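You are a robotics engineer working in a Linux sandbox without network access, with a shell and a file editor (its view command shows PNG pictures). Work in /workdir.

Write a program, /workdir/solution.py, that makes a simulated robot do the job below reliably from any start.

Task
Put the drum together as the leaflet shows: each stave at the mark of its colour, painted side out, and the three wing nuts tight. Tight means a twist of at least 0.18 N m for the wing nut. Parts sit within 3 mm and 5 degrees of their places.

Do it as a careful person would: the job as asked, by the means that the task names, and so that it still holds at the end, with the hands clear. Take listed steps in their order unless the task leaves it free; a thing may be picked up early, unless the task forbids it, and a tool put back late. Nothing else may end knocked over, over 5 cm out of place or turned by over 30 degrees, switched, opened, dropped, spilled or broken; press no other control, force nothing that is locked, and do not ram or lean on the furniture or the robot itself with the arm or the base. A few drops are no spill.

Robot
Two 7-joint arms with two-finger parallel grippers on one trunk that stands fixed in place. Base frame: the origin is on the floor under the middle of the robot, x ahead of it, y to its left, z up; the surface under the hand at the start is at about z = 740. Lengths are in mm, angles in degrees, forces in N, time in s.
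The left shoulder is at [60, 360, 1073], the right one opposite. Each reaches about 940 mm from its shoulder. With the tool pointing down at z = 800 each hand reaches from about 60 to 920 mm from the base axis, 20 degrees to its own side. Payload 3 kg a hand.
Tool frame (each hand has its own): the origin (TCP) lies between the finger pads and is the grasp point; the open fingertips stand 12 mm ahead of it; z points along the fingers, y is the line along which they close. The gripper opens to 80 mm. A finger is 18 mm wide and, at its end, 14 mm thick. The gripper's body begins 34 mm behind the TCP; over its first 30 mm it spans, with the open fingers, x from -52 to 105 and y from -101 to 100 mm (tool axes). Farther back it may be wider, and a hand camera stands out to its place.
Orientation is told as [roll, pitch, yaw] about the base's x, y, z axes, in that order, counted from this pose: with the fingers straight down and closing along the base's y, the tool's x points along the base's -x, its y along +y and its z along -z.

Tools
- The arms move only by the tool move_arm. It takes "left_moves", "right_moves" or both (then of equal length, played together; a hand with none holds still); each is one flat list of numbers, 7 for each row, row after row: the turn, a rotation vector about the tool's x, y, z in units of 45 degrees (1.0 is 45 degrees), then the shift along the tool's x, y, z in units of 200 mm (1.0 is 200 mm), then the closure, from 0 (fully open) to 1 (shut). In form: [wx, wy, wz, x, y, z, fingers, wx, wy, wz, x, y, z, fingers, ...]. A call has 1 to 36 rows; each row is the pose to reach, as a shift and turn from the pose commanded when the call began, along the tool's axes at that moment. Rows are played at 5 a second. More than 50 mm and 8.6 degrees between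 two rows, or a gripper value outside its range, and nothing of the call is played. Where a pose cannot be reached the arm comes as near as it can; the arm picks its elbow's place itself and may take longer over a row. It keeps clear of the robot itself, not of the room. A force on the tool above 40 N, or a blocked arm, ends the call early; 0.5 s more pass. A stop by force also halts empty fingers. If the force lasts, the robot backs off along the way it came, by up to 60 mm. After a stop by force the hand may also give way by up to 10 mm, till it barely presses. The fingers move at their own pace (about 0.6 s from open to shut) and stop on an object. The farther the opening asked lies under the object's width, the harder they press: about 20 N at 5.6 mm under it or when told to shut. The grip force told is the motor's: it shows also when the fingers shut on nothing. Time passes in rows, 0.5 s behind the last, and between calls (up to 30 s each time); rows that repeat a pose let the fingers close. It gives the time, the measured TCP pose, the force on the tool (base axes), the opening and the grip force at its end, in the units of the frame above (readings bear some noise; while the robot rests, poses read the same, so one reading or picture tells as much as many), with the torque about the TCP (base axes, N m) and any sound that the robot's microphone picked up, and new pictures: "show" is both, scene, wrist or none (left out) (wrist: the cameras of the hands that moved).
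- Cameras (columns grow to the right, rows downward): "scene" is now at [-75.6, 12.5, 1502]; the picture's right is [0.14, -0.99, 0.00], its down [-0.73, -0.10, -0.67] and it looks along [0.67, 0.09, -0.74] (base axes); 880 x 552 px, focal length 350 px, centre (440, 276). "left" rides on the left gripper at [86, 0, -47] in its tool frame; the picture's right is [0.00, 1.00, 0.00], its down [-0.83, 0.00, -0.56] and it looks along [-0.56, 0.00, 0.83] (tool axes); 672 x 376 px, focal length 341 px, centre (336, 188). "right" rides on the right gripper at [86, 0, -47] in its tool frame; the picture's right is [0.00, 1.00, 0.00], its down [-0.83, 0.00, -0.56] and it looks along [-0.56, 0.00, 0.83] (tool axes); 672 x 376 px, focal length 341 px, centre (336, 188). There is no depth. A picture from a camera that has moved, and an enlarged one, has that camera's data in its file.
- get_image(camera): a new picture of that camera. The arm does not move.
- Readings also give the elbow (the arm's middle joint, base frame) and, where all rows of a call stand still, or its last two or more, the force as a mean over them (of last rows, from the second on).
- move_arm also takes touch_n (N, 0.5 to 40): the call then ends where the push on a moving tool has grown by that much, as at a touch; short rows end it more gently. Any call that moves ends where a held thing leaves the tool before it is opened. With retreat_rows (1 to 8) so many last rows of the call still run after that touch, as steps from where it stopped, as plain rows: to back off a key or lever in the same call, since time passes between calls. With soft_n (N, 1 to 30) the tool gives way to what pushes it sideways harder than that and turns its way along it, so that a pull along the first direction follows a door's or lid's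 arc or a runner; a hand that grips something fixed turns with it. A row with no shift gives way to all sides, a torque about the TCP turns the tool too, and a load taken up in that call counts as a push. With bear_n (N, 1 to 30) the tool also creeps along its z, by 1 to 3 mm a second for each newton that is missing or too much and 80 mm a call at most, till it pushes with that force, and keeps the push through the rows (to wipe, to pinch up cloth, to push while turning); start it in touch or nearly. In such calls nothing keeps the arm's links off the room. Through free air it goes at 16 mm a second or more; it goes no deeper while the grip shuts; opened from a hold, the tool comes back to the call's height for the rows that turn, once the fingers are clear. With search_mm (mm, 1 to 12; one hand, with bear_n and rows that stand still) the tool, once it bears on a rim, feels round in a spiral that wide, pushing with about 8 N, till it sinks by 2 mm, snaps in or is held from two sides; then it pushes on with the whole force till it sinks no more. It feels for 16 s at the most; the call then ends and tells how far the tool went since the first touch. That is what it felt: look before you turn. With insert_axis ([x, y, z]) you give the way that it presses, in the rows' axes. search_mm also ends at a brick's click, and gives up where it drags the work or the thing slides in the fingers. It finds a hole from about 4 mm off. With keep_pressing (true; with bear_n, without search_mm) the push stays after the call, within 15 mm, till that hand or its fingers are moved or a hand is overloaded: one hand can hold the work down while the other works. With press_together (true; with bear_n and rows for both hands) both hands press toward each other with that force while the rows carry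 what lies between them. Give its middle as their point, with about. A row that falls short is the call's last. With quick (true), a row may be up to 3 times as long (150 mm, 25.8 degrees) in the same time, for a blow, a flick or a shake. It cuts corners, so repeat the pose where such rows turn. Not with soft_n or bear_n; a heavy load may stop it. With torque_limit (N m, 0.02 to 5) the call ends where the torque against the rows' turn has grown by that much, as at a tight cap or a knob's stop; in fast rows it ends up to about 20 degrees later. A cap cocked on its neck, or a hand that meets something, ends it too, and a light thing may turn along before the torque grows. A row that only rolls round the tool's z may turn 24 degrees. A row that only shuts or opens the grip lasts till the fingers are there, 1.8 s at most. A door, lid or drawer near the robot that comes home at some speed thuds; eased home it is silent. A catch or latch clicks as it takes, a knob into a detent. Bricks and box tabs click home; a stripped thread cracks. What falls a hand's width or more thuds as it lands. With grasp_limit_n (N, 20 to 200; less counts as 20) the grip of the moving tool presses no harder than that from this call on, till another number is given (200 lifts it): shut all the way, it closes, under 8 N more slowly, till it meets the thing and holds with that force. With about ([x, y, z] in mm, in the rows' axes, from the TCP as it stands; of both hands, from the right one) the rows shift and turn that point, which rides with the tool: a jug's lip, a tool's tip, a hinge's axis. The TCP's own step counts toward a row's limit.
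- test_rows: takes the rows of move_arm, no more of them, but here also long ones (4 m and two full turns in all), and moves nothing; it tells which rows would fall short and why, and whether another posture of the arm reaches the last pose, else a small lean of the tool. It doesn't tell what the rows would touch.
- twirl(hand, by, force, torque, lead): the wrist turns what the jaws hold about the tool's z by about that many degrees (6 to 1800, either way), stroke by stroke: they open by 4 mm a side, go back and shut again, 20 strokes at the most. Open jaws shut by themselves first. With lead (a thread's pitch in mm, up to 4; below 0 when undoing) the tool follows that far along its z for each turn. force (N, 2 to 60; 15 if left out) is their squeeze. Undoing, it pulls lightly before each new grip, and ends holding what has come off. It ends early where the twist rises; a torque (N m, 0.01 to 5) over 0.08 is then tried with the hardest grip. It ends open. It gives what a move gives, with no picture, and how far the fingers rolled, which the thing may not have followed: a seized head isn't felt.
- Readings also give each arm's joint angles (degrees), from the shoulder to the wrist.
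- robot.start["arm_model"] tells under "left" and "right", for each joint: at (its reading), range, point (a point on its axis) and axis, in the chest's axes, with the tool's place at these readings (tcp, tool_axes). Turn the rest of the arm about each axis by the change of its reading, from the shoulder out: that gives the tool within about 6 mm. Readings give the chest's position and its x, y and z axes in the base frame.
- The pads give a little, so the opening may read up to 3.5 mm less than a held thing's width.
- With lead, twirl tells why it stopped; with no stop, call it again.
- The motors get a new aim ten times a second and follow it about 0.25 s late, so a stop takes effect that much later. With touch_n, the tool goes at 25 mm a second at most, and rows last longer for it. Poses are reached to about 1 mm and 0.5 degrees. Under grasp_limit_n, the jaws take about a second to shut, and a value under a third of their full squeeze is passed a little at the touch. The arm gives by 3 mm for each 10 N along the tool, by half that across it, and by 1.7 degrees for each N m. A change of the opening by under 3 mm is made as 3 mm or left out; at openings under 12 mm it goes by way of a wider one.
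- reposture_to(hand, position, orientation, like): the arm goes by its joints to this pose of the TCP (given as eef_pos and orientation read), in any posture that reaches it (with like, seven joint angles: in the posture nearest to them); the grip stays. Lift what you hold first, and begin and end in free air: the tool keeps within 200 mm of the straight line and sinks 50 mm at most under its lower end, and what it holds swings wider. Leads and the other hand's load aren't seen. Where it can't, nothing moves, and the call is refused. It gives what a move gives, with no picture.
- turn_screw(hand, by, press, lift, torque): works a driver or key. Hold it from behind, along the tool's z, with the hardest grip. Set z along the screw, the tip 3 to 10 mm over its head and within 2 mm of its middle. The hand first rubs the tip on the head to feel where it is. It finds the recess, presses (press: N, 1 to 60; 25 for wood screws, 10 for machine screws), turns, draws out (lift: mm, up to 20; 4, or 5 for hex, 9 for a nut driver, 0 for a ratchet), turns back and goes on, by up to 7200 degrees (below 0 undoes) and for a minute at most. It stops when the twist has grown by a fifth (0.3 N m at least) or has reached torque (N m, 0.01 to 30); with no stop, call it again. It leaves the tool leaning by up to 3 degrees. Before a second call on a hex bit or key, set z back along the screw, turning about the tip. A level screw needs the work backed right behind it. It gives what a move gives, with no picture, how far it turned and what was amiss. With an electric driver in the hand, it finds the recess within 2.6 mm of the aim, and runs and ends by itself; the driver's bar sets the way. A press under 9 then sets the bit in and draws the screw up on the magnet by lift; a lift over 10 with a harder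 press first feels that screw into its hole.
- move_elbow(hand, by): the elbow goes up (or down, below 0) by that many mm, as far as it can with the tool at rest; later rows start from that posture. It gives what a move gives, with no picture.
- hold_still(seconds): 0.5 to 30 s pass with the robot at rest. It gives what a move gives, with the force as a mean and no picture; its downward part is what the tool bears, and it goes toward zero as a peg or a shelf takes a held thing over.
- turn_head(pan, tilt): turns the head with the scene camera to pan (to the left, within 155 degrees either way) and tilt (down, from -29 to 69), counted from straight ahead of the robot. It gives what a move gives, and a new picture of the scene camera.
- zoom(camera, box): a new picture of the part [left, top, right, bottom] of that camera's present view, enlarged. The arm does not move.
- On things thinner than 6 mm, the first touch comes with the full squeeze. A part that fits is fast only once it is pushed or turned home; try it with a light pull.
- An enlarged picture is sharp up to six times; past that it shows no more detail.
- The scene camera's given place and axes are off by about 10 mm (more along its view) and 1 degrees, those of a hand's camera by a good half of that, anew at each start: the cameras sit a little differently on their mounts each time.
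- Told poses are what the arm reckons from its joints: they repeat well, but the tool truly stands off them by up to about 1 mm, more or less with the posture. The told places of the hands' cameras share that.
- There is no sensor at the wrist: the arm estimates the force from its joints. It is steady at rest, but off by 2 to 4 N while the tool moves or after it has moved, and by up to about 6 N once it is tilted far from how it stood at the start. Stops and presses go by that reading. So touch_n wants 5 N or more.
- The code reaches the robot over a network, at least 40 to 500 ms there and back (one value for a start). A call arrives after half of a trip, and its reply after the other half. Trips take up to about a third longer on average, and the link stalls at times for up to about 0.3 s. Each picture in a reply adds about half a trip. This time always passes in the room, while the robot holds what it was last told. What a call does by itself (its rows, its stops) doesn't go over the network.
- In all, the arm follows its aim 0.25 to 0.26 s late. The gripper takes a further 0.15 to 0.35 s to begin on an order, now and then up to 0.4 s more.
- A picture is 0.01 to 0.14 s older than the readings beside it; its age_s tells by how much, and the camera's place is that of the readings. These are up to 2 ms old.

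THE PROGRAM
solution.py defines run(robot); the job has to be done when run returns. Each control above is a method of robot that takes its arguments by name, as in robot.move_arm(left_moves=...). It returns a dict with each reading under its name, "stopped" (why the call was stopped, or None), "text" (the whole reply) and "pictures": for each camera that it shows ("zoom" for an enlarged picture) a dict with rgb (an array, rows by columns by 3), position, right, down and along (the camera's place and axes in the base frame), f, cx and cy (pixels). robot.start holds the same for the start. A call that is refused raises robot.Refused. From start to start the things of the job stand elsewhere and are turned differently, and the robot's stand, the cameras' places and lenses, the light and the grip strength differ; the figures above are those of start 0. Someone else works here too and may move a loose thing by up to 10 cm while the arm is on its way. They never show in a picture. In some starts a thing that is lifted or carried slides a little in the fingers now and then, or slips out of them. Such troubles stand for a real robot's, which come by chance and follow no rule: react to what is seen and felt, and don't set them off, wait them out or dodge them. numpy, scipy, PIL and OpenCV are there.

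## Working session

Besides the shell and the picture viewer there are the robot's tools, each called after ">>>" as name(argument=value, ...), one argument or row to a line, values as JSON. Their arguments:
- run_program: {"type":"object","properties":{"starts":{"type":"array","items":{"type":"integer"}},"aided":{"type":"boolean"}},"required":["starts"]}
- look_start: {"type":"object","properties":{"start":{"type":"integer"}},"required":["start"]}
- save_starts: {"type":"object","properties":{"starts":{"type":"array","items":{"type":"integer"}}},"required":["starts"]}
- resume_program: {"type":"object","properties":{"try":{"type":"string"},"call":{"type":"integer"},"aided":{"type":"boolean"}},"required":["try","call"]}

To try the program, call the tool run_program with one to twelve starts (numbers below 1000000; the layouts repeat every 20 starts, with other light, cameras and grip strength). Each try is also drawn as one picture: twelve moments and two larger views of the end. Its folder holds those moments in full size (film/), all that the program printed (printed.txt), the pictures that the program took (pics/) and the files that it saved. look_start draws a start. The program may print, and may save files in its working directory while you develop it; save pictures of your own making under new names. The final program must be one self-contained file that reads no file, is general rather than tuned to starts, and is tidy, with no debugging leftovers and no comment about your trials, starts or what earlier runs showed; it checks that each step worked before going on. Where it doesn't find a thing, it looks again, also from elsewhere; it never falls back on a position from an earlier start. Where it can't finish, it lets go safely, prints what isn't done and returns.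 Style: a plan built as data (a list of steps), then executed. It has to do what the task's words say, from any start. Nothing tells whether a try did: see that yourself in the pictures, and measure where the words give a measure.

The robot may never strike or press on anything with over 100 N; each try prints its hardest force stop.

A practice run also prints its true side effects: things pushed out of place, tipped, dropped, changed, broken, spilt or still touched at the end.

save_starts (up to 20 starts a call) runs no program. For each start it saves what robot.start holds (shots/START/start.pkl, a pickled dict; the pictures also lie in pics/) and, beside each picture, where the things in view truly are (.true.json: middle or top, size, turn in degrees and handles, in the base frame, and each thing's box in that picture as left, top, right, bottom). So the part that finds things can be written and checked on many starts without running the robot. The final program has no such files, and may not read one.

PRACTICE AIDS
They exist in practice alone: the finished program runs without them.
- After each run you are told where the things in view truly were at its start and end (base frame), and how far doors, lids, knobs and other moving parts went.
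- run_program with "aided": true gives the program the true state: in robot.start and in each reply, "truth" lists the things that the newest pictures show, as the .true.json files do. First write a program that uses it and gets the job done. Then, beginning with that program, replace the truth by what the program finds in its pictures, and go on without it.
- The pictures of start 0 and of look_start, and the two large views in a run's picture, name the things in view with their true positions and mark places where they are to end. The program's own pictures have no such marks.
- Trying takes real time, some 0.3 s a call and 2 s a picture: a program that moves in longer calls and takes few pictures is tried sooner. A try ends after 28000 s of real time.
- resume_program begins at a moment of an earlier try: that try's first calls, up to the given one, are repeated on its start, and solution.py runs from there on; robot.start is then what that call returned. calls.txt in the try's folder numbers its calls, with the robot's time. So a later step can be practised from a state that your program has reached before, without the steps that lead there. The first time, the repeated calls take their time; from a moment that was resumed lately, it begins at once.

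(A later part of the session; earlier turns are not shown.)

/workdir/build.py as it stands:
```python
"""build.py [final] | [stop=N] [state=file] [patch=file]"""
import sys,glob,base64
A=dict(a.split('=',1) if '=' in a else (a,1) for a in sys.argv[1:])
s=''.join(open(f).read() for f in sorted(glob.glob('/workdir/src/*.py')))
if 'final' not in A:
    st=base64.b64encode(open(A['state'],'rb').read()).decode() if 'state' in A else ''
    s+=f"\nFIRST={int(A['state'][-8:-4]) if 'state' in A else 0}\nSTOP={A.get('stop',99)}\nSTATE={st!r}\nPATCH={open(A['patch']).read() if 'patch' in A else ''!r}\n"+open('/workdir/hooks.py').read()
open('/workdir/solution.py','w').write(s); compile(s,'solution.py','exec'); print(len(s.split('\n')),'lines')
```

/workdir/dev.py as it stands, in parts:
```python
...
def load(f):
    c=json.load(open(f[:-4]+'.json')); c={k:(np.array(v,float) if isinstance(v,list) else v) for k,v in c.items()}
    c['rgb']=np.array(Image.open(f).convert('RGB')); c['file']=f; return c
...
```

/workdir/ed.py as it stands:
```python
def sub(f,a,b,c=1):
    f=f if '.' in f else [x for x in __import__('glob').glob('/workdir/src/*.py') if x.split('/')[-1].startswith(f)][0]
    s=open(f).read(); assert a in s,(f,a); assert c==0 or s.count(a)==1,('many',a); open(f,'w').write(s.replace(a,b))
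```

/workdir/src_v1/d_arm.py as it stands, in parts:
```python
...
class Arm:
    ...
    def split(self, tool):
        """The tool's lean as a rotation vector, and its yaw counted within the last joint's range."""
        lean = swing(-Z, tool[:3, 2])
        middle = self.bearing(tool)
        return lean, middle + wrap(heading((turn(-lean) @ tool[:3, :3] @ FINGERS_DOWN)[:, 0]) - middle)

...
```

```bash
cd /workdir && grep -E "EXP|rest|open|Trace|Error" runs/030_start1/log.txt | cut -c1-200; python - <<'EOF'
import pickle
f=open('runs/030_start1/calls.pkl','rb'); pickle.load(f)
for i in range(10): c=pickle.load(f)
print(c[0],c[2]['text'])
EOF
```

```text
rest [0.0, -0.1, 141.6] (array([ 0.2 ,  0.1 , -0.2 ,  1.19, -1.7 , -0.22]), 0.02)
EXP 0 [680.4, 47.5, 950.0] [0.1, -0.1, 139.2] (array([ 0.16,  0.15,  0.05,  1.64, -1.56,  0.34]), 0.05) None
EXP 1 [680.4, 47.5, 949.9] [0.1, -0.1, 136.4] (array([ 0.22,  0.21,  0.08,  1.74, -0.66,  1.4 ]), 0.05) None
EXP 2 [680.4, 47.5, 949.9] [0.1, 0.0, 133.5] (array([ 0.13,  0.04,  0.22,  0.56, -0.62,  2.2 ]), 0.04) None
EXP 3 [680.4, 47.5, 949.9] [0.1, 0.0, 130.5] (array([ 0.02, -0.31,  0.04,  0.24, -0.5 ,  0.  ]), 0.06) None
EXP 4 [680.4, 47.4, 949.9] [0.1, 0.0, 127.6] (array([ 0.08,  0.07,  0.26, -0.06, -3.46,  0.  ]), 0.06) None
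EXP 5 [680.4, 47.6, 949.9] [0.1, 0.0, 124.5] (array([ 0.21, -0.03,  0.21,  0.3 , -4.6 , -0.28]), 0.08) None
EXP 6 [680.4, 47.6, 949.9] [0.0, 0.0, 121.4] (array([ 0.22,  0.13,  0.24,  0.78, -1.38,  0.72]), 0.04) None
EXP 7 [680.3, 47.6, 949.9] [-0.1, 0.1, 118.8] (array([ 0.08,  0.09, -0.09,  0.16, -0.72,  0.86]), 0.06) None
EXP 8 [680.2, 47.6, 949.9] [0.1, 0.0, 115.8] (array([ 0.29,  0.24,  0.19,  0.46, -2.58,  0.04]), 0.06) None
EXP 9 [680.0, 47.8, 949.9] [0.0, 0.0, 112.4] (array([ 0.21, -0.08,  0.2 ,  0.22, -0.36,  0.84]), 0.06) None
EXP 10 [680.1, 47.9, 949.8] [0.0, 0.0, 104.1] (array([ 0.28, -0.1 , -0.  ,  0.74, -1.58,  0.42]), 0.05) None
EXP 11 [682.1, 49.8, 951.9] [0.0, -0.3, 94.9] (array([ 0.27,  0.38, -0.05,  4.16,  0.42,  1.26]), 0.09) None
EXP 12 [681.9, 48.5, 951.8] [0.4, 0.1, 87.0] (array([ 0.24,  0.41, -0.3 ,  3.84, -1.24,  1.14]), 0.03) None
EXP 13 [681.4, 48.7, 951.8] [0.4, 0.1, 78.8] (array([ 0.18,  0.25, -0.42,  2.62,  0.6 ,  0.44]), 0.01) None
EXP 14 [681.7, 49.2, 950.9] [-0.2, 0.0, 72.0] (array([ 0.15,  0.03, -0.01,  3.74,  0.54, -1.08]), 0.03) None
EXP 15 [682.2, 49.1, 951.2] [-0.2, -0.4, 63.9] (array([-0.  , -0.03,  0.06,  4.8 , -0.34, -0.22]), 0.03) None
EXP 16 [682.7, 49.5, 951.7] [-0.2, -0.2, 56.0] (array([ 0.28, -0.16, -0.06,  4.5 , -0.5 ,  0.24]), 0.08) None
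EXP 17 [683.1, 49.1, 952.6] [0.0, -0.3, 47.3] (array([ 0.42,  0.04, -0.11,  5.32, -0.26,  1.22]), 0.03) None
EXP 18 [683.4, 48.8, 954.0] [0.2, -0.4, 39.5] (array([ 0.22,  0.18,  0.02,  5.8 , -0.12,  1.14]), 0.03) None
EXP 19 [683.9, 47.2, 953.4] [0.0, -0.4, 31.9] (array([ 0.28, -0.16,  0.21,  5.52, -3.96,  3.04]), 0.06) None
EXP 20 [685.1, 45.3, 952.4] [-0.1, -0.3, 24.3] (array([ 0.09,  0.15,  0.24,  5.76, -6.74,  2.26]), 0.06) None
EXP 21 [685.1, 44.5, 952.6] [-0.4, -0.4, 16.2] (array([ 0.02, -0.12,  0.31,  6.36, -6.8 ,  2.4 ]), 0.07) None
open (array([ 0.21,  0.21, -0.09,  0.34, -1.46, -0.6 ]), 0.0)
hold_still clock: 1527.6
left_eef_pos: [380.6, 599.5, 1102.2]
left_orientation: [0.3, -0.3, 0.1]
left_contact_force: [0.5, 0.3, -1.7]
left_mean force: [0.28, 0.35, -1.64]
left_moment: [-0.1, 0.12, 0.09]
left_gripper_width: 54.4
left_gripper_force: 0.0
left_joint angles: [22.9, -45.2, -49.5, 139.7, -34.0, 75.9, -7.4]
left_elbow: [-88.1, 490.1, 1334.0]
right_eef_pos: [680.4, 47.6, 949.9]
right_orientation: [0.1, -0.1, 138.9]
right_contact_force: [1.0, -2.2, 0.8]
right_mean force: [1.8, -1.47, 0.38]
right_moment: [0.18, 0.16, 0.15]
right_gripper_width: 39.0
right_gripper_force: 43.6
right_joint angles: [10.2, 47.6, 34.4, 72.9, -26.8, 67.6, -93.0]
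right_elbow: [326.0, -265.1, 1235.9]
chest position: [0.0, -0.1, 1073.0]
chest axes: [[1.0, 0.0, 0.0], [0.0, 1.0, 0.0], [0.0, 0.0, 1.0]]
head pan, tilt: [4.7, 47.9]
```

```bash
cd /workdir && grep -E "^  #" runs/030_start1/log.txt | sed 's/\[.left_mean.*//' | cut -c1-150; ls runs/030_start1/film
```

```text
  # 841 r 2  t 1526.6 [680.4, 47.5, 950.0] [0.1, -0.1, 139.2] F [3.0, -0.4, 0.1] M [0.21, 0.03, 0.35] w 39.0 43.4 
  # 847 r 2  t 1532.9 [680.4, 47.5, 949.9] [0.1, -0.1, 136.4] F [0.9, -2.5, 2.6] M [0.3, 0.27, 0.32] w 39.0 43.0 
  # 853 r 2  t 1539.2 [680.4, 47.5, 949.9] [0.1, 0.0, 133.5] F [2.3, 0.8, 1.7] M [0.09, -0.02, 0.52] w 39.0 42.9 
  # 859 r 2  t 1545.5 [680.4, 47.5, 949.9] [0.1, 0.0, 130.5] F [-0.7, -1.8, 0.6] M [0.18, -0.3, 0.48] w 39.0 42.8 
  # 865 r 2  t 1551.8 [680.4, 47.4, 949.9] [0.1, 0.0, 127.6] F [-0.2, -3.6, 0.5] M [0.09, 0.1, 0.56] w 39.0 42.6 
  # 871 r 2  t 1558.1 [680.4, 47.6, 949.9] [0.1, 0.0, 124.5] F [1.0, -4.1, -0.1] M [0.17, 0.11, 0.51] w 39.0 42.7 
  # 877 r 2  t 1564.4 [680.4, 47.6, 949.9] [0.0, 0.0, 121.4] F [0.5, -1.7, 1.5] M [0.25, 0.08, 0.57] w 39.0 43.3 
  # 883 r 2  t 1570.8 [680.3, 47.6, 949.9] [-0.1, 0.1, 118.8] F [1.1, 0.4, 0.5] M [-0.11, 0.19, 0.35] w 39.0 42.6 
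  # 889 r 2  t 1577.1 [680.2, 47.6, 949.9] [0.1, 0.0, 115.8] F [1.7, -1.5, -1.0] M [0.24, 0.27, 0.59] w 39.0 42.4 
  # 895 r 2  t 1583.4 [680.0, 47.8, 949.9] [0.0, 0.0, 112.4] F [0.1, -1.2, 0.8] M [0.25, 0.01, 0.51] w 38.8 41.8 
  # 901 r 4  t 1590.1 [680.1, 47.9, 949.8] [0.0, 0.0, 104.1] F [2.7, 0.2, -0.4] M [0.26, -0.09, 0.13] w 38.4 40.6 
  # 907 r 4  t 1597.8 [682.1, 49.8, 951.9] [0.0, -0.3, 94.9] F [4.8, -0.5, -0.2] M [0.43, 0.19, 0.0] w 24.8 42.8 ['stopped in row 4 (right hand): the 
  # 913 r 4  t 1604.5 [681.9, 48.5, 951.8] [0.4, 0.1, 87.0] F [3.7, -1.1, 1.5] M [0.14, 0.38, -0.23] w 23.4 42.7 
  # 919 r 4  t 1611.4 [681.4, 48.7, 951.8] [0.4, 0.1, 78.8] F [2.8, 0.4, 1.4] M [0.08, 0.44, -0.39] w 21.2 42.6 
  # 925 r 4  t 1618.1 [681.7, 49.2, 950.9] [-0.2, 0.0, 72.0] F [3.9, 0.6, -1.1] M [0.11, 0.0, 0.18] w 14.8 43.2 
  # 931 r 4  t 1624.9 [682.2, 49.1, 951.2] [-0.2, -0.4, 63.9] F [4.8, -0.7, -0.4] M [-0.04, 0.0, 0.28] w 14.8 43.1 
  # 937 r 4  t 1631.6 [682.7, 49.5, 951.7] [-0.2, -0.2, 56.0] F [4.6, -0.4, 0.3] M [0.28, -0.18, 0.09] w 15.0 43.4 
  # 943 r 4  t 1638.3 [683.1, 49.1, 952.6] [0.0, -0.3, 47.3] F [5.0, -0.5, 1.6] M [0.45, 0.08, -0.08] w 15.2 42.7 
  # 949 r 4  t 1645.0 [683.4, 48.8, 954.0] [0.2, -0.4, 39.5] F [5.8, 0.0, 0.8] M [0.26, 0.07, 0.04] w 14.6 43.0 
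  # 955 r 4  t 1651.8 [683.9, 47.2, 953.4] [0.0, -0.4, 31.9] F [5.7, -3.9, 2.3] M [0.31, -0.32, 0.4] w 14.4 42.6 
  # 961 r 4  t 1658.5 [685.1, 45.3, 952.4] [-0.1, -0.3, 24.3] F [5.8, -8.1, 2.6] M [0.09, 0.1, 0.44] w 14.4 43.4 
  # 967 r 4  t 1665.2 [685.1, 44.5, 952.6] [-0.4, -0.4, 16.2] F [6.1, -8.2, 2.0] M [-0.06, -0.15, 0.59] w 14.4 42.9 
  # 973 r 2  t 1672.9 [685.6, 45.6, 952.5] [-0.4, -0.1, 16.0] F [0.3, -1.4, -0.5] M [0.2, 0.2, -0.09] w 54.4 0.1 
00_1204s.png
01_1267s.png
02_1267s.png
03_1335s.png
04_1413s.png
05_1413s.png
06_1488s.png
07_1488s.png
08_1568s.png
09_1650s.png
10_1650s.png
11_1682s.png
```

```bash
cd /workdir && python - <<'EOF'
import pickle,re
f=open('runs/030_start1/calls.pkl','rb'); pickle.load(f); S=set()
while True:
    try: c=pickle.load(f)
    except Exception: break
    for l in c[2]['text'].split('\n'):
        if not re.match(r'(left|right)_|chest|head pan|\w+ clock',l): S.add(l[:200])
print(S)
from ed import sub
sub('h_','turned < 20 else','turned < 10 else')
EOF
python build.py
```

```text
{'clock: 1666.3', "right joints allow a turn about the tool's z of: [190.0, -160.0]", 'clock: 1599.9', 'clock: 1680.4', 'clock: 1649.3', "right joints allow a turn about the tool's z of: [150.0, -200.0]", "right joints allow a turn about the tool's z of: [180.0, -170.0]", "right joints allow a turn about the tool's z of: [160.0, -190.0]", 'clock: 1643.7', 'clock: 1536.1', 'clock: 1670.5', 'clock: 1586.6', 'clock: 1612.4', "right joints allow a turn about the tool's z of: [150.0, -210.0]", 'clock: 1624.9', 'clock: 1661.7', 'clock: 1669.5', 'clock: 1547.6', 'clock: 1554.0', 'clock: 1660.6', 'clock: 1542.4', 'clock: 1540.3', 'clock: 1588.8', 'clock: 1639.4', 'clock: 1568.7', 'clock: 1678.3', 'clock: 1581.4', 'clock: 1580.3', 'clock: 1577.1', "right joints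 allow a turn about the tool's z of: [170.0, -180.0]", "right joints allow a turn about the tool's z of: [140.0, -210.0]", 'clock: 1584.5', 'clock: 1653.9', 'clock: 1645.0', 'clock: 1613.5', "right joints allow a turn about the tool's z of: [190.0, -170.0]", "right joints allow a turn about the tool's z of: [230.0, -120.0]", 'clock: 1529.8', 'clock: 1582.4', 'clock: 1602.0', 'clock: 1650.4', 'clock: 1634.8', 'clock: 1616.7', 'clock: 1558.1', 'clock: 1594.4', 'clock: 1560.3', 'clock: 1663.8', 'clock: 1674.0', 'clock: 1569.8', 'clock: 1530.8', 'clock: 1641.5', "right joints allow a turn about the tool's z of: [130.0, -220.0]", 'clock: 1657.1', 'clock: 1552.9', 'clock: 1546.6', 'clock: 1659.6', 'clock: 1618.1', 'clock: 1601.0', 'clock: 1628.1', 'clock: 1551.8', 'clock: 1562.4', 'clock: 1629.2', 'clock: 1621.3', 'clock: 1548.7', 'clock: 1571.8', 'clock: 1608.8', 'clock: 1566.6', 'clock: 1652.8', 'clock: 1567.7', 'clock: 1559.2', 'clock: 1576.1', 'clock: 1626.0', 'clock: 1550.8', 'clock: 1539.2', 'clock: 1655.0', 'clock: 1620.2', 'clock: 1521.3', 'clock: 1633.7', 'clock: 1528.7', 'clock: 1638.3', 'clock: 1557.2', 'clock: 1622.3', 'clock: 1561.3', 'clock: 1631.6', 'clock: 1537.2', 'clock: 1630.2', "right joints allow a turn about the tool's z of: [220.0, -130.0]", 'clock: 1590.1', 'clock: 1675.1', 'clock: 1647.2', 'clock: 1549.8', 'clock: 1572.9', "right joints allow a turn about the tool's z of: [110.0, -250.0]", 'clock: 1524.5', 'clock: 1672.9', 'clock: 1525.6', 'clock: 1676.2', 'clock: 1575.0', 'clock: 1668.4', 'clock: 1555.0', 'clock: 1603.1', 'clock: 1522.4', 'clock: 1541.3', 'clock: 1564.4', 'clock: 1611.4', 'clock: 1607.7', 'clock: 1662.8', 'clock: 1646.1', 'clock: 1642.6', 'clock: 1665.2', "right joints allow a turn about the tool's z of: [220.0, -140.0]", 'clock: 1527.6',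 'clock: 1677.2', 'clock: 1637.0', 'clock: 1658.5', 'clock: 1531.9', 'clock: 1597.8', 'clock: 1627.0', 'clock: 1579.2', 'clock: 1543.5', 'clock: 1667.3', 'clock: 1615.6', 'clock: 1574.0', 'clock: 1519.2', 'clock: 1604.5', "right joints allow a turn about the tool's z of: [210.0, -140.0]", 'clock: 1681.5', 'clock: 1648.3', 'clock: 1679.3', 'clock: 1518.1', 'clock: 1656.0', 'clock: 1545.5', 'clock: 1523.5', 'clock: 1585.5', 'clock: 1651.8', 'clock: 1556.1', "right joints allow a turn about the tool's z of: [110.0, -240.0]", 'clock: 1563.5', 'clock: 1535.0', 'clock: 1544.5', 'clock: 1591.2', 'clock: 1623.4', 'clock: 1605.5', 'stopped in row 4 (right hand): the held thing left the tool; the commanded pose is now the measured one', "right joints allow a turn about the tool's z of: [200.0, -150.0]", 'clock: 1583.4', 'clock: 1578.2', 'clock: 1632.7', 'clock: 1570.8', 'clock: 1532.9', 'clock: 1593.3', 'clock: 1635.9', 'clock: 1520.2', 'clock: 1595.5', 'clock: 1592.3', 'clock: 1610.0', 'clock: 1614.6', 'clock: 1619.1', 'clock: 1534.0', 'clock: 1526.6', 'clock: 1606.6', 'clock: 1565.5', 'clock: 1598.8', "right joints allow a turn about the tool's z of: [120.0, -230.0]", 'clock: 1538.2', 'clock: 1587.7', 'clock: 1640.5'}
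1891 lines
```

>>> run_program(
  starts=[0,2,3,5,6,7,8,9,10,11,12,13],
)

```text
start 0: the program ran to its end; ended at 326 s after 179 calls; force stops 0; side effects: none; picture: runs/031_start0/film.png
truly, at the start (base frame, mm): drum base middle [644.0, 5.0, 840.0], turned -90.0 degrees; red stave middle [709.0, 332.0, 814.0], turned -89.0 degrees; white stave middle [757.0, 255.0, 814.0], turned -89.0 degrees; blue stave middle [805.0, 179.0, 814.0], turned -89.0 degrees; red stave middle [759.0, 177.0, 814.0], turned -89.0 degrees; white stave middle [801.0, 335.0, 814.0], turned -89.0 degrees; blue stave middle [711.0, 254.0, 814.0], turned -89.0 degrees; red stave middle [803.0, 257.0, 814.0], turned -89.0 degrees; white stave middle [713.0, 176.0, 814.0], turned -89.0 degrees; blue stave middle [755.0, 333.0, 814.0], turned -89.0 degrees; bearing ring middle [538.0, -213.0, 750.0], turned -95.0 degrees; drum head middle [754.0, -229.0, 751.0], turned -95.0 degrees; tension hoop middle [544.0, 267.0, 748.0], turned -60.0 degrees; buffer middle [421.0, -178.0, 746.0], turned -21.0 degrees; buffer middle [482.0, 12.0, 746.0], turned -109.0 degrees; buffer middle [474.0, -97.0, 746.0], turned 31.0 degrees
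truly, at the end (base frame, mm): drum base middle [644.0, 5.0, 840.0], turned -90.0 degrees; red stave middle [662.0, 61.0, 820.0], turned 151.0 degrees; white stave middle [581.0, -36.0, 820.0], turned -50.0 degrees; blue stave middle [805.0, 179.0, 814.0], turned -89.0 degrees; red stave middle [565.0, 6.0, 820.0], turned -91.0 degrees; white stave middle [755.0, 196.0, 826.0], turned -172.0 degrees; blue stave middle [711.0, 254.0, 814.0], turned -89.0 degrees; red stave middle [662.0, -51.0, 820.0], turned 30.0 degrees; white stave middle [619.0, 68.0, 820.0], turned -170.0 degrees; blue stave middle [755.0, 333.0, 814.0], turned -89.0 degrees; bearing ring middle [538.0, -213.0, 750.0], turned -95.0 degrees; drum head middle [754.0, -229.0, 751.0], turned -95.0 degrees; tension hoop middle [544.0, 267.0, 748.0], turned -60.0 degrees; buffer middle [421.0, -178.0, 746.0], turned -21.0 degrees; buffer middle [482.0, 12.0, 746.0], turned -109.0 degrees; buffer middle [474.0, -97.0, 746.0], turned 31.0 degrees
the white stave slipped from the fingers

start 2: the program ran to its end; ended at 591 s after 308 calls; force stops 0; side effects: none; picture: runs/031_start2/film.png
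truly, at the start (base frame, mm): drum base middle [644.0, 5.0, 840.0], turned -90.0 degrees; red stave middle [662.0, 340.0, 814.0], turned -88.0 degrees; white stave middle [710.0, 263.0, 814.0], turned -88.0 degrees; blue stave middle [759.0, 187.0, 814.0], turned -88.0 degrees; red stave middle [713.0, 185.0, 814.0], turned -88.0 degrees; white stave middle [754.0, 343.0, 814.0], turned -88.0 degrees; blue stave middle [664.0, 262.0, 814.0], turned -88.0 degrees; red stave middle [756.0, 265.0, 814.0], turned -88.0 degrees; white stave middle [667.0, 184.0, 814.0], turned -88.0 degrees; blue stave middle [708.0, 341.0, 814.0], turned -88.0 degrees; bearing ring middle [509.0, -199.0, 750.0], turned -92.0 degrees; drum head middle [725.0, -200.0, 751.0], turned -90.0 degrees; tension hoop middle [551.0, 268.0, 748.0], turned -65.0 degrees; buffer middle [689.0, -379.0, 746.0], turned -172.0 degrees; buffer middle [619.0, -331.0, 746.0], turned -56.0 degrees; buffer middle [459.0, 31.0, 746.0], turned 86.0 degrees
truly, at the end (base frame, mm): drum base middle [644.0, 5.0, 840.0], turned -90.0 degrees; red stave middle [662.0, 61.0, 820.0], turned 150.0 degrees; white stave middle [580.0, -36.0, 820.0], turned -51.0 degrees; blue stave middle [581.0, 47.0, 820.0], turned -130.0 degrees; red stave middle [663.0, -51.0, 820.0], turned 30.0 degrees; white stave middle [690.0, -17.0, 820.0], turned 70.0 degrees; blue stave middle [619.0, -58.0, 820.0], turned -10.0 degrees; red stave middle [565.0, 5.0, 820.0], turned -90.0 degrees; white stave middle [619.0, 69.0, 820.0], turned -170.0 degrees; blue stave middle [690.0, 27.0, 820.0], turned 110.0 degrees; bearing ring middle [630.0, 6.0, 889.0], turned -124.0 degrees; drum head middle [631.0, 6.0, 905.0], turned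 -89.0 degrees; tension hoop middle [551.0, 268.0, 748.0], turned -65.0 degrees; buffer middle [689.0, -379.0, 746.0], turned -172.0 degrees; buffer middle [619.0, -331.0, 746.0], turned -56.0 degrees; buffer middle [459.0, 31.0, 746.0], turned 86.0 degrees
the hoop cannot be taken where it is

start 3: the program ran to its end; ended at 562 s after 372 calls; force stops 0; side effects: tambora stave8 is still touched; picture: runs/031_start3/film.png
truly, at the start (base frame, mm): drum base middle [644.0, 5.0, 840.0], turned -90.0 degrees; red stave middle [672.0, 349.0, 814.0], turned -100.0 degrees; white stave middle [704.0, 264.0, 814.0], turned -100.0 degrees; blue stave middle [735.0, 180.0, 814.0], turned -100.0 degrees; red stave middle [690.0, 188.0, 814.0], turned -100.0 degrees; white stave middle [762.0, 333.0, 814.0], turned -100.0 degrees; blue stave middle [658.0, 272.0, 814.0], turned -100.0 degrees; red stave middle [749.0, 257.0, 814.0], turned -100.0 degrees; white stave middle [645.0, 196.0, 814.0], turned -100.0 degrees; blue stave middle [717.0, 341.0, 814.0], turned -100.0 degrees; bearing ring middle [536.0, -221.0, 750.0], turned -179.0 degrees; drum head middle [725.0, -200.0, 751.0], turned -90.0 degrees; tension hoop middle [544.0, 266.0, 748.0], turned -60.0 degrees; buffer middle [461.0, -354.0, 746.0], turned -69.0 degrees; buffer middle [419.0, -262.0, 746.0], turned -5.0 degrees; buffer middle [853.0, -296.0, 746.0], turned 162.0 degrees
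truly, at the end (base frame, mm): drum base middle [644.0, 5.0, 840.0], turned -90.0 degrees; red stave middle [662.0, 62.0, 820.0], turned 150.0 degrees; white stave middle [581.0, -36.0, 820.0], turned -49.0 degrees; blue stave middle [735.0, 180.0, 814.0], turned -100.0 degrees; red stave middle [662.0, -51.0, 820.0], turned 29.0 degrees; white stave middle [690.0, -17.0, 820.0], turned 69.0 degrees; blue stave middle [658.0, 272.0, 814.0], turned -100.0 degrees; red stave middle [566.0, 5.0, 820.0], turned -91.0 degrees; white stave middle [618.0, 69.0, 820.0], turned -170.0 degrees; blue stave middle [391.0, 602.0, 1038.0], turned 180.0 degrees; bearing ring middle [536.0, -221.0, 750.0], turned -179.0 degrees; drum head middle [725.0, -200.0, 751.0], turned -90.0 degrees; tension hoop middle [544.0, 266.0, 748.0], turned -60.0 degrees; buffer middle [461.0, -354.0, 746.0], turned -69.0 degrees; buffer middle [419.0, -262.0, 746.0], turned -5.0 degrees; buffer middle [853.0, -296.0, 746.0], turned 162.0 degrees
the blue stave does not go in

start 5: the program ran to its end; ended at 490 s after 282 calls; force stops 0; side effects: none; picture: runs/031_start5/film.png
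truly, at the start (base frame, mm): drum base middle [644.0, 5.0, 840.0], turned -90.0 degrees; red stave middle [714.0, 356.0, 814.0], turned -87.0 degrees; white stave middle [764.0, 280.0, 814.0], turned -87.0 degrees; blue stave middle [815.0, 205.0, 814.0], turned -87.0 degrees; red stave middle [769.0, 203.0, 814.0], turned -87.0 degrees; white stave middle [806.0, 361.0, 814.0], turned -87.0 degrees; blue stave middle [718.0, 278.0, 814.0], turned -87.0 degrees; red stave middle [810.0, 283.0, 814.0], turned -87.0 degrees; white stave middle [723.0, 200.0, 814.0], turned -87.0 degrees; blue stave middle [760.0, 358.0, 814.0], turned -87.0 degrees; bearing ring middle [525.0, -210.0, 750.0], turned -90.0 degrees; drum head middle [712.0, -200.0, 751.0], turned 1.0 degrees; tension hoop middle [544.0, 266.0, 748.0], turned -60.0 degrees; buffer middle [506.0, -331.0, 746.0], turned 77.0 degrees; buffer middle [583.0, -322.0, 746.0], turned -165.0 degrees; buffer middle [571.0, -361.0, 746.0], turned -162.0 degrees
truly, at the end (base frame, mm): drum base middle [644.0, 5.0, 840.0], turned -90.0 degrees; red stave middle [662.0, 61.0, 820.0], turned 150.0 degrees; white stave middle [581.0, -36.0, 820.0], turned -50.0 degrees; blue stave middle [619.0, -58.0, 820.0], turned -10.0 degrees; red stave middle [565.0, 5.0, 820.0], turned -90.0 degrees; white stave middle [690.0, -17.0, 820.0], turned 70.0 degrees; blue stave middle [581.0, 46.0, 820.0], turned -130.0 degrees; red stave middle [662.0, -51.0, 820.0], turned 30.0 degrees; white stave middle [619.0, 68.0, 820.0], turned -170.0 degrees; blue stave middle [691.0, 27.0, 820.0], turned 110.0 degrees; bearing ring middle [631.0, 6.0, 889.0], turned -137.0 degrees; drum head middle [630.0, 5.0, 905.0], turned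 1.0 degrees; tension hoop middle [544.0, 266.0, 748.0], turned -60.0 degrees; buffer middle [506.0, -331.0, 746.0], turned 77.0 degrees; buffer middle [583.0, -322.0, 746.0], turned -165.0 degrees; buffer middle [571.0, -361.0, 746.0], turned -162.0 degrees
the hoop cannot be taken where it is

start 6: the program ran to its end; ended at 553 s after 281 calls; force stops 0; side effects: none; picture: runs/031_start6/film.png
truly, at the start (base frame, mm): drum base middle [594.0, 155.0, 840.0], turned -90.0 degrees; red stave middle [630.0, 484.0, 814.0], turned -99.0 degrees; white stave middle [663.0, 400.0, 814.0], turned -99.0 degrees; blue stave middle [695.0, 316.0, 814.0], turned -99.0 degrees; red stave middle [650.0, 323.0, 814.0], turned -99.0 degrees; white stave middle [721.0, 470.0, 814.0], turned -99.0 degrees; blue stave middle [617.0, 407.0, 814.0], turned -99.0 degrees; red stave middle [708.0, 393.0, 814.0], turned -99.0 degrees; white stave middle [605.0, 331.0, 814.0], turned -99.0 degrees; blue stave middle [675.0, 477.0, 814.0], turned -99.0 degrees; bearing ring middle [481.0, -42.0, 750.0], turned -91.0 degrees; drum head middle [675.0, -50.0, 751.0], turned -90.0 degrees; tension hoop middle [494.0, 416.0, 748.0], turned -60.0 degrees; buffer middle [368.0, -99.0, 746.0], turned -19.0 degrees; buffer middle [529.0, -175.0, 746.0], turned -11.0 degrees; buffer middle [485.0, -177.0, 746.0], turned 71.0 degrees
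truly, at the end (base frame, mm): drum base middle [594.0, 155.0, 840.0], turned -90.0 degrees; red stave middle [613.0, 211.0, 820.0], turned 150.0 degrees; white stave middle [531.0, 114.0, 820.0], turned -50.0 degrees; blue stave middle [531.0, 196.0, 820.0], turned -130.0 degrees; red stave middle [612.0, 99.0, 820.0], turned 30.0 degrees; white stave middle [640.0, 133.0, 820.0], turned 70.0 degrees; blue stave middle [569.0, 92.0, 820.0], turned -9.0 degrees; red stave middle [516.0, 155.0, 820.0], turned -90.0 degrees; white stave middle [569.0, 218.0, 820.0], turned -170.0 degrees; blue stave middle [640.0, 177.0, 820.0], turned 110.0 degrees; bearing ring middle [580.0, 155.0, 889.0], turned -122.0 degrees; drum head middle [580.0, 155.0, 905.0], turned -135.0 degrees; tension hoop middle [494.0, 416.0, 748.0], turned -60.0 degrees; buffer middle [368.0, -99.0, 746.0], turned -19.0 degrees; buffer middle [529.0, -175.0, 746.0], turned -11.0 degrees; buffer middle [485.0, -177.0, 746.0], turned 71.0 degrees
the hoop cannot be taken where it is

start 7: the program ran to its end; ended at 156 s after 67 calls; force stops 0; side effects: none; picture: runs/031_start7/film.png
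truly, at the start (base frame, mm): drum base middle [634.0, 9.0, 840.0], turned -88.0 degrees; red stave middle [688.0, 351.0, 814.0], turned -84.0 degrees; white stave middle [742.0, 279.0, 814.0], turned -84.0 degrees; blue stave middle [797.0, 206.0, 814.0], turned -84.0 degrees; red stave middle [751.0, 201.0, 814.0], turned -84.0 degrees; white stave middle [779.0, 361.0, 814.0], turned -84.0 degrees; blue stave middle [696.0, 273.0, 814.0], turned -84.0 degrees; red stave middle [788.0, 284.0, 814.0], turned -84.0 degrees; white stave middle [705.0, 196.0, 814.0], turned -84.0 degrees; blue stave middle [733.0, 356.0, 814.0], turned -84.0 degrees; bearing ring middle [528.0, -200.0, 750.0], turned 174.0 degrees; drum head middle [723.0, -208.0, 751.0], turned -91.0 degrees; tension hoop middle [537.0, 289.0, 748.0], turned -93.0 degrees; buffer middle [702.0, -336.0, 746.0], turned 180.0 degrees; buffer middle [762.0, -326.0, 746.0], turned 159.0 degrees; buffer middle [455.0, -342.0, 746.0], turned -172.0 degrees
truly, at the end (base frame, mm): drum base middle [634.0, 9.0, 840.0], turned -88.0 degrees; red stave middle [651.0, 65.0, 820.0], turned 152.0 degrees; white stave middle [742.0, 279.0, 814.0], turned -84.0 degrees; blue stave middle [797.0, 206.0, 814.0], turned -84.0 degrees; red stave middle [612.0, 140.0, 745.0], turned -114.0 degrees; white stave middle [779.0, 361.0, 814.0], turned -84.0 degrees; blue stave middle [696.0, 273.0, 814.0], turned -84.0 degrees; red stave middle [788.0, 284.0, 814.0], turned -84.0 degrees; white stave middle [705.0, 196.0, 814.0], turned -84.0 degrees; blue stave middle [733.0, 356.0, 814.0], turned -84.0 degrees; bearing ring middle [528.0, -200.0, 750.0], turned 174.0 degrees; drum head middle [723.0, -208.0,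 751.0], turned -91.0 degrees; tension hoop middle [537.0, 289.0, 748.0], turned -93.0 degrees; buffer middle [702.0, -336.0, 746.0], turned 180.0 degrees; buffer middle [762.0, -326.0, 746.0], turned 159.0 degrees; buffer middle [455.0, -342.0, 746.0], turned -172.0 degrees
the red stave slipped from the fingers

start 8: the program ran to its end; ended at 364 s after 218 calls; force stops 0; side effects: none; picture: runs/031_start8/film.png
truly, at the start (base frame, mm): drum base middle [644.0, 5.0, 840.0], turned -90.0 degrees; red stave middle [693.0, 340.0, 814.0], turned -97.0 degrees; white stave middle [729.0, 257.0, 814.0], turned -97.0 degrees; blue stave middle [764.0, 174.0, 814.0], turned -97.0 degrees; red stave middle [718.0, 180.0, 814.0], turned -97.0 degrees; white stave middle [784.0, 328.0, 814.0], turned -97.0 degrees; blue stave middle [683.0, 263.0, 814.0], turned -97.0 degrees; red stave middle [774.0, 251.0, 814.0], turned -97.0 degrees; white stave middle [673.0, 186.0, 814.0], turned -97.0 degrees; blue stave middle [739.0, 334.0, 814.0], turned -97.0 degrees; bearing ring middle [535.0, -199.0, 750.0], turned -85.0 degrees; drum head middle [725.0, -200.0, 751.0], turned -90.0 degrees; tension hoop middle [544.0, 267.0, 748.0], turned -60.0 degrees; buffer middle [537.0, -321.0, 746.0], turned -121.0 degrees; buffer middle [483.0, -360.0, 746.0], turned -167.0 degrees; buffer middle [696.0, -384.0, 746.0], turned 42.0 degrees
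truly, at the end (base frame, mm): drum base middle [644.0, 5.0, 840.0], turned -90.0 degrees; red stave middle [662.0, 61.0, 820.0], turned 151.0 degrees; white stave middle [581.0, -36.0, 820.0], turned -50.0 degrees; blue stave middle [764.0, 174.0, 814.0], turned -97.0 degrees; red stave middle [662.0, -51.0, 820.0], turned 30.0 degrees; white stave middle [690.0, -17.0, 820.0], turned 70.0 degrees; blue stave middle [581.0, 47.0, 820.0], turned -131.0 degrees; red stave middle [566.0, 5.0, 820.0], turned -90.0 degrees; white stave middle [619.0, 68.0, 820.0], turned -170.0 degrees; blue stave middle [691.0, 27.0, 820.0], turned 110.0 degrees; bearing ring middle [535.0, -199.0, 750.0], turned -85.0 degrees; drum head middle [725.0, -200.0, 751.0], turned -90.0 degrees; tension hoop middle [544.0, 267.0, 748.0], turned -60.0 degrees; buffer middle [537.0, -321.0, 746.0], turned -121.0 degrees; buffer middle [483.0, -360.0, 746.0], turned -167.0 degrees; buffer middle [696.0, -384.0, 746.0], turned 42.0 degrees
the blue stave does not sit right

start 9: the program did not end by itself; ended at 43 s after 29 calls; force stops 0; side effects: none; picture: runs/031_start9/film.png
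truly, at the start (base frame, mm): drum base middle [583.0, 109.0, 840.0], turned -92.0 degrees; red stave middle [645.0, 437.0, 814.0], turned -98.0 degrees; white stave middle [680.0, 353.0, 814.0], turned -98.0 degrees; blue stave middle [715.0, 270.0, 814.0], turned -98.0 degrees; red stave middle [669.0, 276.0, 814.0], turned -98.0 degrees; white stave middle [736.0, 424.0, 814.0], turned -98.0 degrees; blue stave middle [634.0, 360.0, 814.0], turned -98.0 degrees; red stave middle [726.0, 347.0, 814.0], turned -98.0 degrees; white stave middle [624.0, 282.0, 814.0], turned -98.0 degrees; blue stave middle [691.0, 431.0, 814.0], turned -98.0 degrees; bearing ring middle [457.0, -108.0, 750.0], turned -98.0 degrees; drum head middle [675.0, -100.0, 751.0], turned -90.0 degrees; tension hoop middle [494.0, 366.0, 748.0], turned -60.0 degrees; buffer middle [535.0, -236.0, 746.0], turned -28.0 degrees; buffer middle [736.0, -260.0, 746.0], turned -64.0 degrees; buffer middle [466.0, -258.0, 746.0], turned 75.0 degrees
truly, at the end (base frame, mm): drum base middle [583.0, 109.0, 840.0], turned -92.0 degrees; red stave middle [645.0, 437.0, 814.0], turned -98.0 degrees; white stave middle [680.0, 353.0, 814.0], turned -98.0 degrees; blue stave middle [715.0, 270.0, 814.0], turned -98.0 degrees; red stave middle [669.0, 276.0, 814.0], turned -98.0 degrees; white stave middle [736.0, 424.0, 814.0], turned -98.0 degrees; blue stave middle [634.0, 360.0, 814.0], turned -98.0 degrees; red stave middle [726.0, 347.0, 814.0], turned -98.0 degrees; white stave middle [624.0, 282.0, 814.0], turned -98.0 degrees; blue stave middle [691.0, 431.0, 814.0], turned -98.0 degrees; bearing ring middle [457.0, -108.0, 750.0], turned -98.0 degrees; drum head middle [675.0, -100.0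, 751.0], turned -90.0 degrees; tension hoop middle [494.0, 366.0, 748.0], turned -60.0 degrees; buffer middle [535.0, -236.0, 746.0], turned -28.0 degrees; buffer middle [736.0, -260.0, 746.0], turned -64.0 degrees; buffer middle [466.0, -258.0, 746.0], turned 75.0 degrees

start 10: the program ran to its end; ended at 103 s after 44 calls; force stops 0; side effects: none; picture: runs/031_start10/film.png
truly, at the start (base frame, mm): drum base middle [654.0, 110.0, 840.0], turned -89.0 degrees; red stave middle [716.0, 449.0, 814.0], turned -105.0 degrees; white stave middle [740.0, 362.0, 814.0], turned -105.0 degrees; blue stave middle [764.0, 274.0, 814.0], turned -105.0 degrees; red stave middle [720.0, 286.0, 814.0], turned -105.0 degrees; white stave middle [805.0, 425.0, 814.0], turned -105.0 degrees; blue stave middle [696.0, 374.0, 814.0], turned -105.0 degrees; red stave middle [784.0, 350.0, 814.0], turned -105.0 degrees; white stave middle [675.0, 298.0, 814.0], turned -105.0 degrees; blue stave middle [761.0, 437.0, 814.0], turned -105.0 degrees; bearing ring middle [529.0, -94.0, 750.0], turned -93.0 degrees; drum head middle [729.0, -98.0, 751.0], turned -89.0 degrees; tension hoop middle [544.0, 366.0, 748.0], turned -60.0 degrees; buffer middle [448.0, 24.0, 746.0], turned 170.0 degrees; buffer middle [475.0, -234.0, 746.0], turned 58.0 degrees; buffer middle [624.0, -242.0, 746.0], turned 123.0 degrees
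truly, at the end (base frame, mm): drum base middle [654.0, 110.0, 840.0], turned -89.0 degrees; red stave middle [716.0, 449.0, 814.0], turned -103.0 degrees; white stave middle [740.0, 362.0, 814.0], turned -105.0 degrees; blue stave middle [764.0, 274.0, 814.0], turned -105.0 degrees; red stave middle [720.0, 286.0, 814.0], turned -105.0 degrees; white stave middle [805.0, 425.0, 814.0], turned -105.0 degrees; blue stave middle [696.0, 374.0, 814.0], turned -105.0 degrees; red stave middle [784.0, 350.0, 814.0], turned -105.0 degrees; white stave middle [675.0, 298.0, 814.0], turned -105.0 degrees; blue stave middle [761.0, 437.0, 814.0], turned -105.0 degrees; bearing ring middle [529.0, -94.0, 750.0], turned -93.0 degrees; drum head middle [729.0, -98.0, 751.0], turned -89.0 degrees; tension hoop middle [544.0, 366.0, 748.0], turned -60.0 degrees; buffer middle [448.0, 24.0, 746.0], turned 170.0 degrees; buffer middle [475.0, -234.0, 746.0], turned 58.0 degrees; buffer middle [624.0, -242.0, 746.0], turned 123.0 degrees
the red stave slipped from the fingers

start 11: the program did not end by itself; ended at 44 s after 24 calls; force stops 0; side effects: none; picture: runs/031_start11/film.png
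truly, at the start (base frame, mm): drum base middle [694.0, 55.0, 840.0], turned -90.0 degrees; red stave middle [713.0, 392.0, 814.0], turned -97.0 degrees; white stave middle [750.0, 309.0, 814.0], turned -97.0 degrees; blue stave middle [786.0, 226.0, 814.0], turned -97.0 degrees; red stave middle [741.0, 232.0, 814.0], turned -97.0 degrees; white stave middle [805.0, 381.0, 814.0], turned -97.0 degrees; blue stave middle [704.0, 314.0, 814.0], turned -97.0 degrees; red stave middle [795.0, 304.0, 814.0], turned -97.0 degrees; white stave middle [695.0, 237.0, 814.0], turned -97.0 degrees; blue stave middle [759.0, 386.0, 814.0], turned -97.0 degrees; bearing ring middle [574.0, -151.0, 750.0], turned -84.0 degrees; drum head middle [769.0, -155.0, 751.0], turned -93.0 degrees; tension hoop middle [594.0, 316.0, 748.0], turned -60.0 degrees; buffer middle [495.0, -294.0, 746.0], turned 142.0 degrees; buffer middle [579.0, -275.0, 746.0], turned -141.0 degrees; buffer middle [622.0, -272.0, 746.0], turned -170.0 degrees
truly, at the end (base frame, mm): drum base middle [694.0, 55.0, 840.0], turned -90.0 degrees; red stave middle [713.0, 392.0, 814.0], turned -97.0 degrees; white stave middle [750.0, 309.0, 814.0], turned -97.0 degrees; blue stave middle [786.0, 226.0, 814.0], turned -97.0 degrees; red stave middle [741.0, 232.0, 814.0], turned -97.0 degrees; white stave middle [805.0, 381.0, 814.0], turned -97.0 degrees; blue stave middle [704.0, 314.0, 814.0], turned -97.0 degrees; red stave middle [795.0, 304.0, 814.0], turned -97.0 degrees; white stave middle [695.0, 237.0, 814.0], turned -97.0 degrees; blue stave middle [759.0, 386.0, 814.0], turned -97.0 degrees; bearing ring middle [574.0, -151.0, 750.0], turned -84.0 degrees; drum head middle [769.0, -155.0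, 751.0], turned -93.0 degrees; tension hoop middle [594.0, 316.0, 748.0], turned -60.0 degrees; buffer middle [495.0, -294.0, 746.0], turned 142.0 degrees; buffer middle [579.0, -275.0, 746.0], turned -141.0 degrees; buffer middle [622.0, -272.0, 746.0], turned -170.0 degrees

start 12: the program ran to its end; ended at 547 s after 324 calls; force stops 0; side effects: none; picture: runs/031_start12/film.png
truly, at the start (base frame, mm): drum base middle [594.0, 55.0, 840.0], turned -90.0 degrees; red stave middle [687.0, 381.0, 814.0], turned -88.0 degrees; white stave middle [736.0, 305.0, 814.0], turned -88.0 degrees; blue stave middle [785.0, 228.0, 814.0], turned -88.0 degrees; red stave middle [739.0, 227.0, 814.0], turned -88.0 degrees; white stave middle [779.0, 384.0, 814.0], turned -88.0 degrees; blue stave middle [690.0, 303.0, 814.0], turned -88.0 degrees; red stave middle [782.0, 306.0, 814.0], turned -88.0 degrees; white stave middle [693.0, 225.0, 814.0], turned -88.0 degrees; blue stave middle [733.0, 382.0, 814.0], turned -88.0 degrees; bearing ring middle [475.0, -160.0, 750.0], turned -90.0 degrees; drum head middle [675.0, -150.0, 751.0], turned -90.0 degrees; tension hoop middle [483.0, 300.0, 748.0], turned 91.0 degrees; buffer middle [514.0, -318.0, 746.0], turned 67.0 degrees; buffer middle [365.0, -231.0, 746.0], turned -102.0 degrees; buffer middle [633.0, -308.0, 746.0], turned -51.0 degrees
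truly, at the end (base frame, mm): drum base middle [594.0, 55.0, 840.0], turned -90.0 degrees; red stave middle [612.0, 111.0, 820.0], turned 151.0 degrees; white stave middle [530.0, 14.0, 820.0], turned -50.0 degrees; blue stave middle [569.0, -8.0, 820.0], turned -10.0 degrees; red stave middle [515.0, 55.0, 820.0], turned -90.0 degrees; white stave middle [640.0, 33.0, 820.0], turned 70.0 degrees; blue stave middle [531.0, 97.0, 820.0], turned -130.0 degrees; red stave middle [612.0, -1.0, 820.0], turned 30.0 degrees; white stave middle [569.0, 119.0, 820.0], turned -170.0 degrees; blue stave middle [640.0, 77.0, 820.0], turned 110.0 degrees; bearing ring middle [581.0, 54.0, 889.0], turned -121.0 degrees; drum head middle [581.0, 56.0, 905.0], turned -76.0 degrees; tension hoop middle [483.0, 300.0, 748.0], turned 91.0 degrees; buffer middle [514.0, -318.0, 746.0], turned 67.0 degrees; buffer middle [365.0, -231.0, 746.0], turned -102.0 degrees; buffer middle [633.0, -308.0, 746.0], turned -51.0 degrees
the hoop cannot be taken where it is

start 13: the program did not end by itself; ended at 52 s after 29 calls; force stops 0; side effects: none; picture: runs/031_start13/film.png
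truly, at the start (base frame, mm): drum base middle [488.0, 62.0, 840.0], turned 90.0 degrees; red stave middle [616.0, 404.0, 814.0], turned -96.0 degrees; white stave middle [652.0, 321.0, 814.0], turned -96.0 degrees; blue stave middle [689.0, 239.0, 814.0], turned -96.0 degrees; red stave middle [644.0, 244.0, 814.0], turned -96.0 degrees; white stave middle [707.0, 394.0, 814.0], turned -96.0 degrees; blue stave middle [607.0, 326.0, 814.0], turned -96.0 degrees; red stave middle [698.0, 316.0, 814.0], turned -96.0 degrees; white stave middle [598.0, 249.0, 814.0], turned -96.0 degrees; blue stave middle [661.0, 399.0, 814.0], turned -96.0 degrees; bearing ring middle [461.0, -153.0, 750.0], turned 11.0 degrees; drum head middle [661.0, -154.0, 751.0], turned -92.0 degrees; tension hoop middle [494.0, 316.0, 748.0], turned -60.0 degrees; buffer middle [504.0, -306.0, 746.0], turned 108.0 degrees; buffer middle [390.0, -299.0, 746.0], turned 135.0 degrees; buffer middle [445.0, -311.0, 746.0], turned -100.0 degrees
truly, at the end (base frame, mm): drum base middle [488.0, 62.0, 840.0], turned 90.0 degrees; red stave middle [616.0, 404.0, 814.0], turned -96.0 degrees; white stave middle [652.0, 321.0, 814.0], turned -96.0 degrees; blue stave middle [689.0, 239.0, 814.0], turned -96.0 degrees; red stave middle [644.0, 244.0, 814.0], turned -96.0 degrees; white stave middle [707.0, 394.0, 814.0], turned -96.0 degrees; blue stave middle [607.0, 326.0, 814.0], turned -96.0 degrees; red stave middle [698.0, 316.0, 814.0], turned -96.0 degrees; white stave middle [598.0, 249.0, 814.0], turned -96.0 degrees; blue stave middle [661.0, 399.0, 814.0], turned -96.0 degrees; bearing ring middle [461.0, -153.0, 750.0], turned 11.0 degrees; drum head middle [661.0, -154.0, 751.0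], turned -92.0 degrees; tension hoop middle [494.0, 316.0, 748.0], turned -60.0 degrees; buffer middle [504.0, -306.0, 746.0], turned 108.0 degrees; buffer middle [390.0, -299.0, 746.0], turned 135.0 degrees; buffer middle [445.0, -311.0, 746.0], turned -100.0 degrees
```

```bash
cd /workdir; for s in 9 11 13; do echo == $s; cat runs/031_start$s/printed.txt | tail -5; tail -3 runs/031_start$s/log.txt | cut -c1-200; tail -2 runs/031_start$s/calls.txt | cut -c1-200; done; free -m; nproc; cat /sys/fs/cgroup/memory.max /sys/fs/cgroup/memory.events 2>/dev/null; dmesg 2>/dev/null | tail -5; du -sh runs; df -h /workdir | tail -1
```

```text
== 9
  # 26 l 10  t 40.7 [495.9, -11.5, 1003.9] [0.4, -0.2, 18.5] F [-1.7, 1.4, 0.6] M [-0.33, -0.28, -0.17] w 55.6 0.0 
  # 28 l 8  t 43.0 [472.4, 230.6, 1004.0] [-0.3, -0.1, -6.3] F [0.0, -1.0, 0.2] M [0.07, -0.05, -0.13] w 15.4 0.0 
  calibrate left [-0.77  4.09 -3.83 -0.09  0.05 -0.06] base [569.25 108.88 739.36   0.     0.    -1.9 ] [0.55, 0.62, 0.51, 0.55] [0.79, 0.69, 0.65, 0.68] (4.1s)
28 43.0 s move_arm
29 43.1 s get_image
== 11
  calibrate right [ 2.27  5.23  1.26 -0.08  0.11 -0.18] base [680.83  56.5  739.69   0.03   0.01   0.12] [0.58, 0.64, 0.64, 0.67] [0.81, 0.69, 0.56, 0.23] (4.3s)
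  # 21 r 22  t 36.4 [378.7, -599.9, 1100.0] [0.3, -0.2, -0.1] F [-1.1, 1.7, -0.4] M [-0.11, -0.23, -0.13] w 14.9 0.1 ['left_mean force: [-1.19, -0.23, -2.87]', 'right_mean force: [-1.16, 1.11, 0.01]']
  # 22 l 17  t 40.7 [731.4, 187.9, 1004.6] [0.1, -0.2, -71.0] F [-0.1, -1.0, -1.1] M [0.01, -0.04, 0.02] w 79.9 0.1 
23 41.0 s get_image
24 43.4 s move_arm
== 13
  # 26 l 10  t 48.5 [413.3, -47.4, 1004.0] [0.3, 0.2, 11.0] F [-0.8, 2.9, 1.4] M [-0.31, -0.07, 0.19] w 55.2 0.1 
  # 28 l 8  t 51.4 [423.8, 194.7, 1003.4] [-0.3, 0.1, -14.1] F [0.0, 1.9, 1.1] M [-0.17, -0.12, 0.15] w 15.1 0.1 
  calibrate left [ 4.11 -1.85  4.01 -0.49  0.17 -0.23] base [503.05  61.   739.58  -0.01   0.01  59.79] [0.59, 0.61, 0.58, 0.55] [0.89, 0.63, 0.71, 0.85] (6.1s)
28 51.4 s move_arm
29 51.7 s get_image
               total        used        free      shared  buff/cache   available
Mem:            3984         357        3444          13         405        3626
Swap:              0           0           0
2
1.5G	runs
/dev/vda        252G  3.1G   79G   4% /
```

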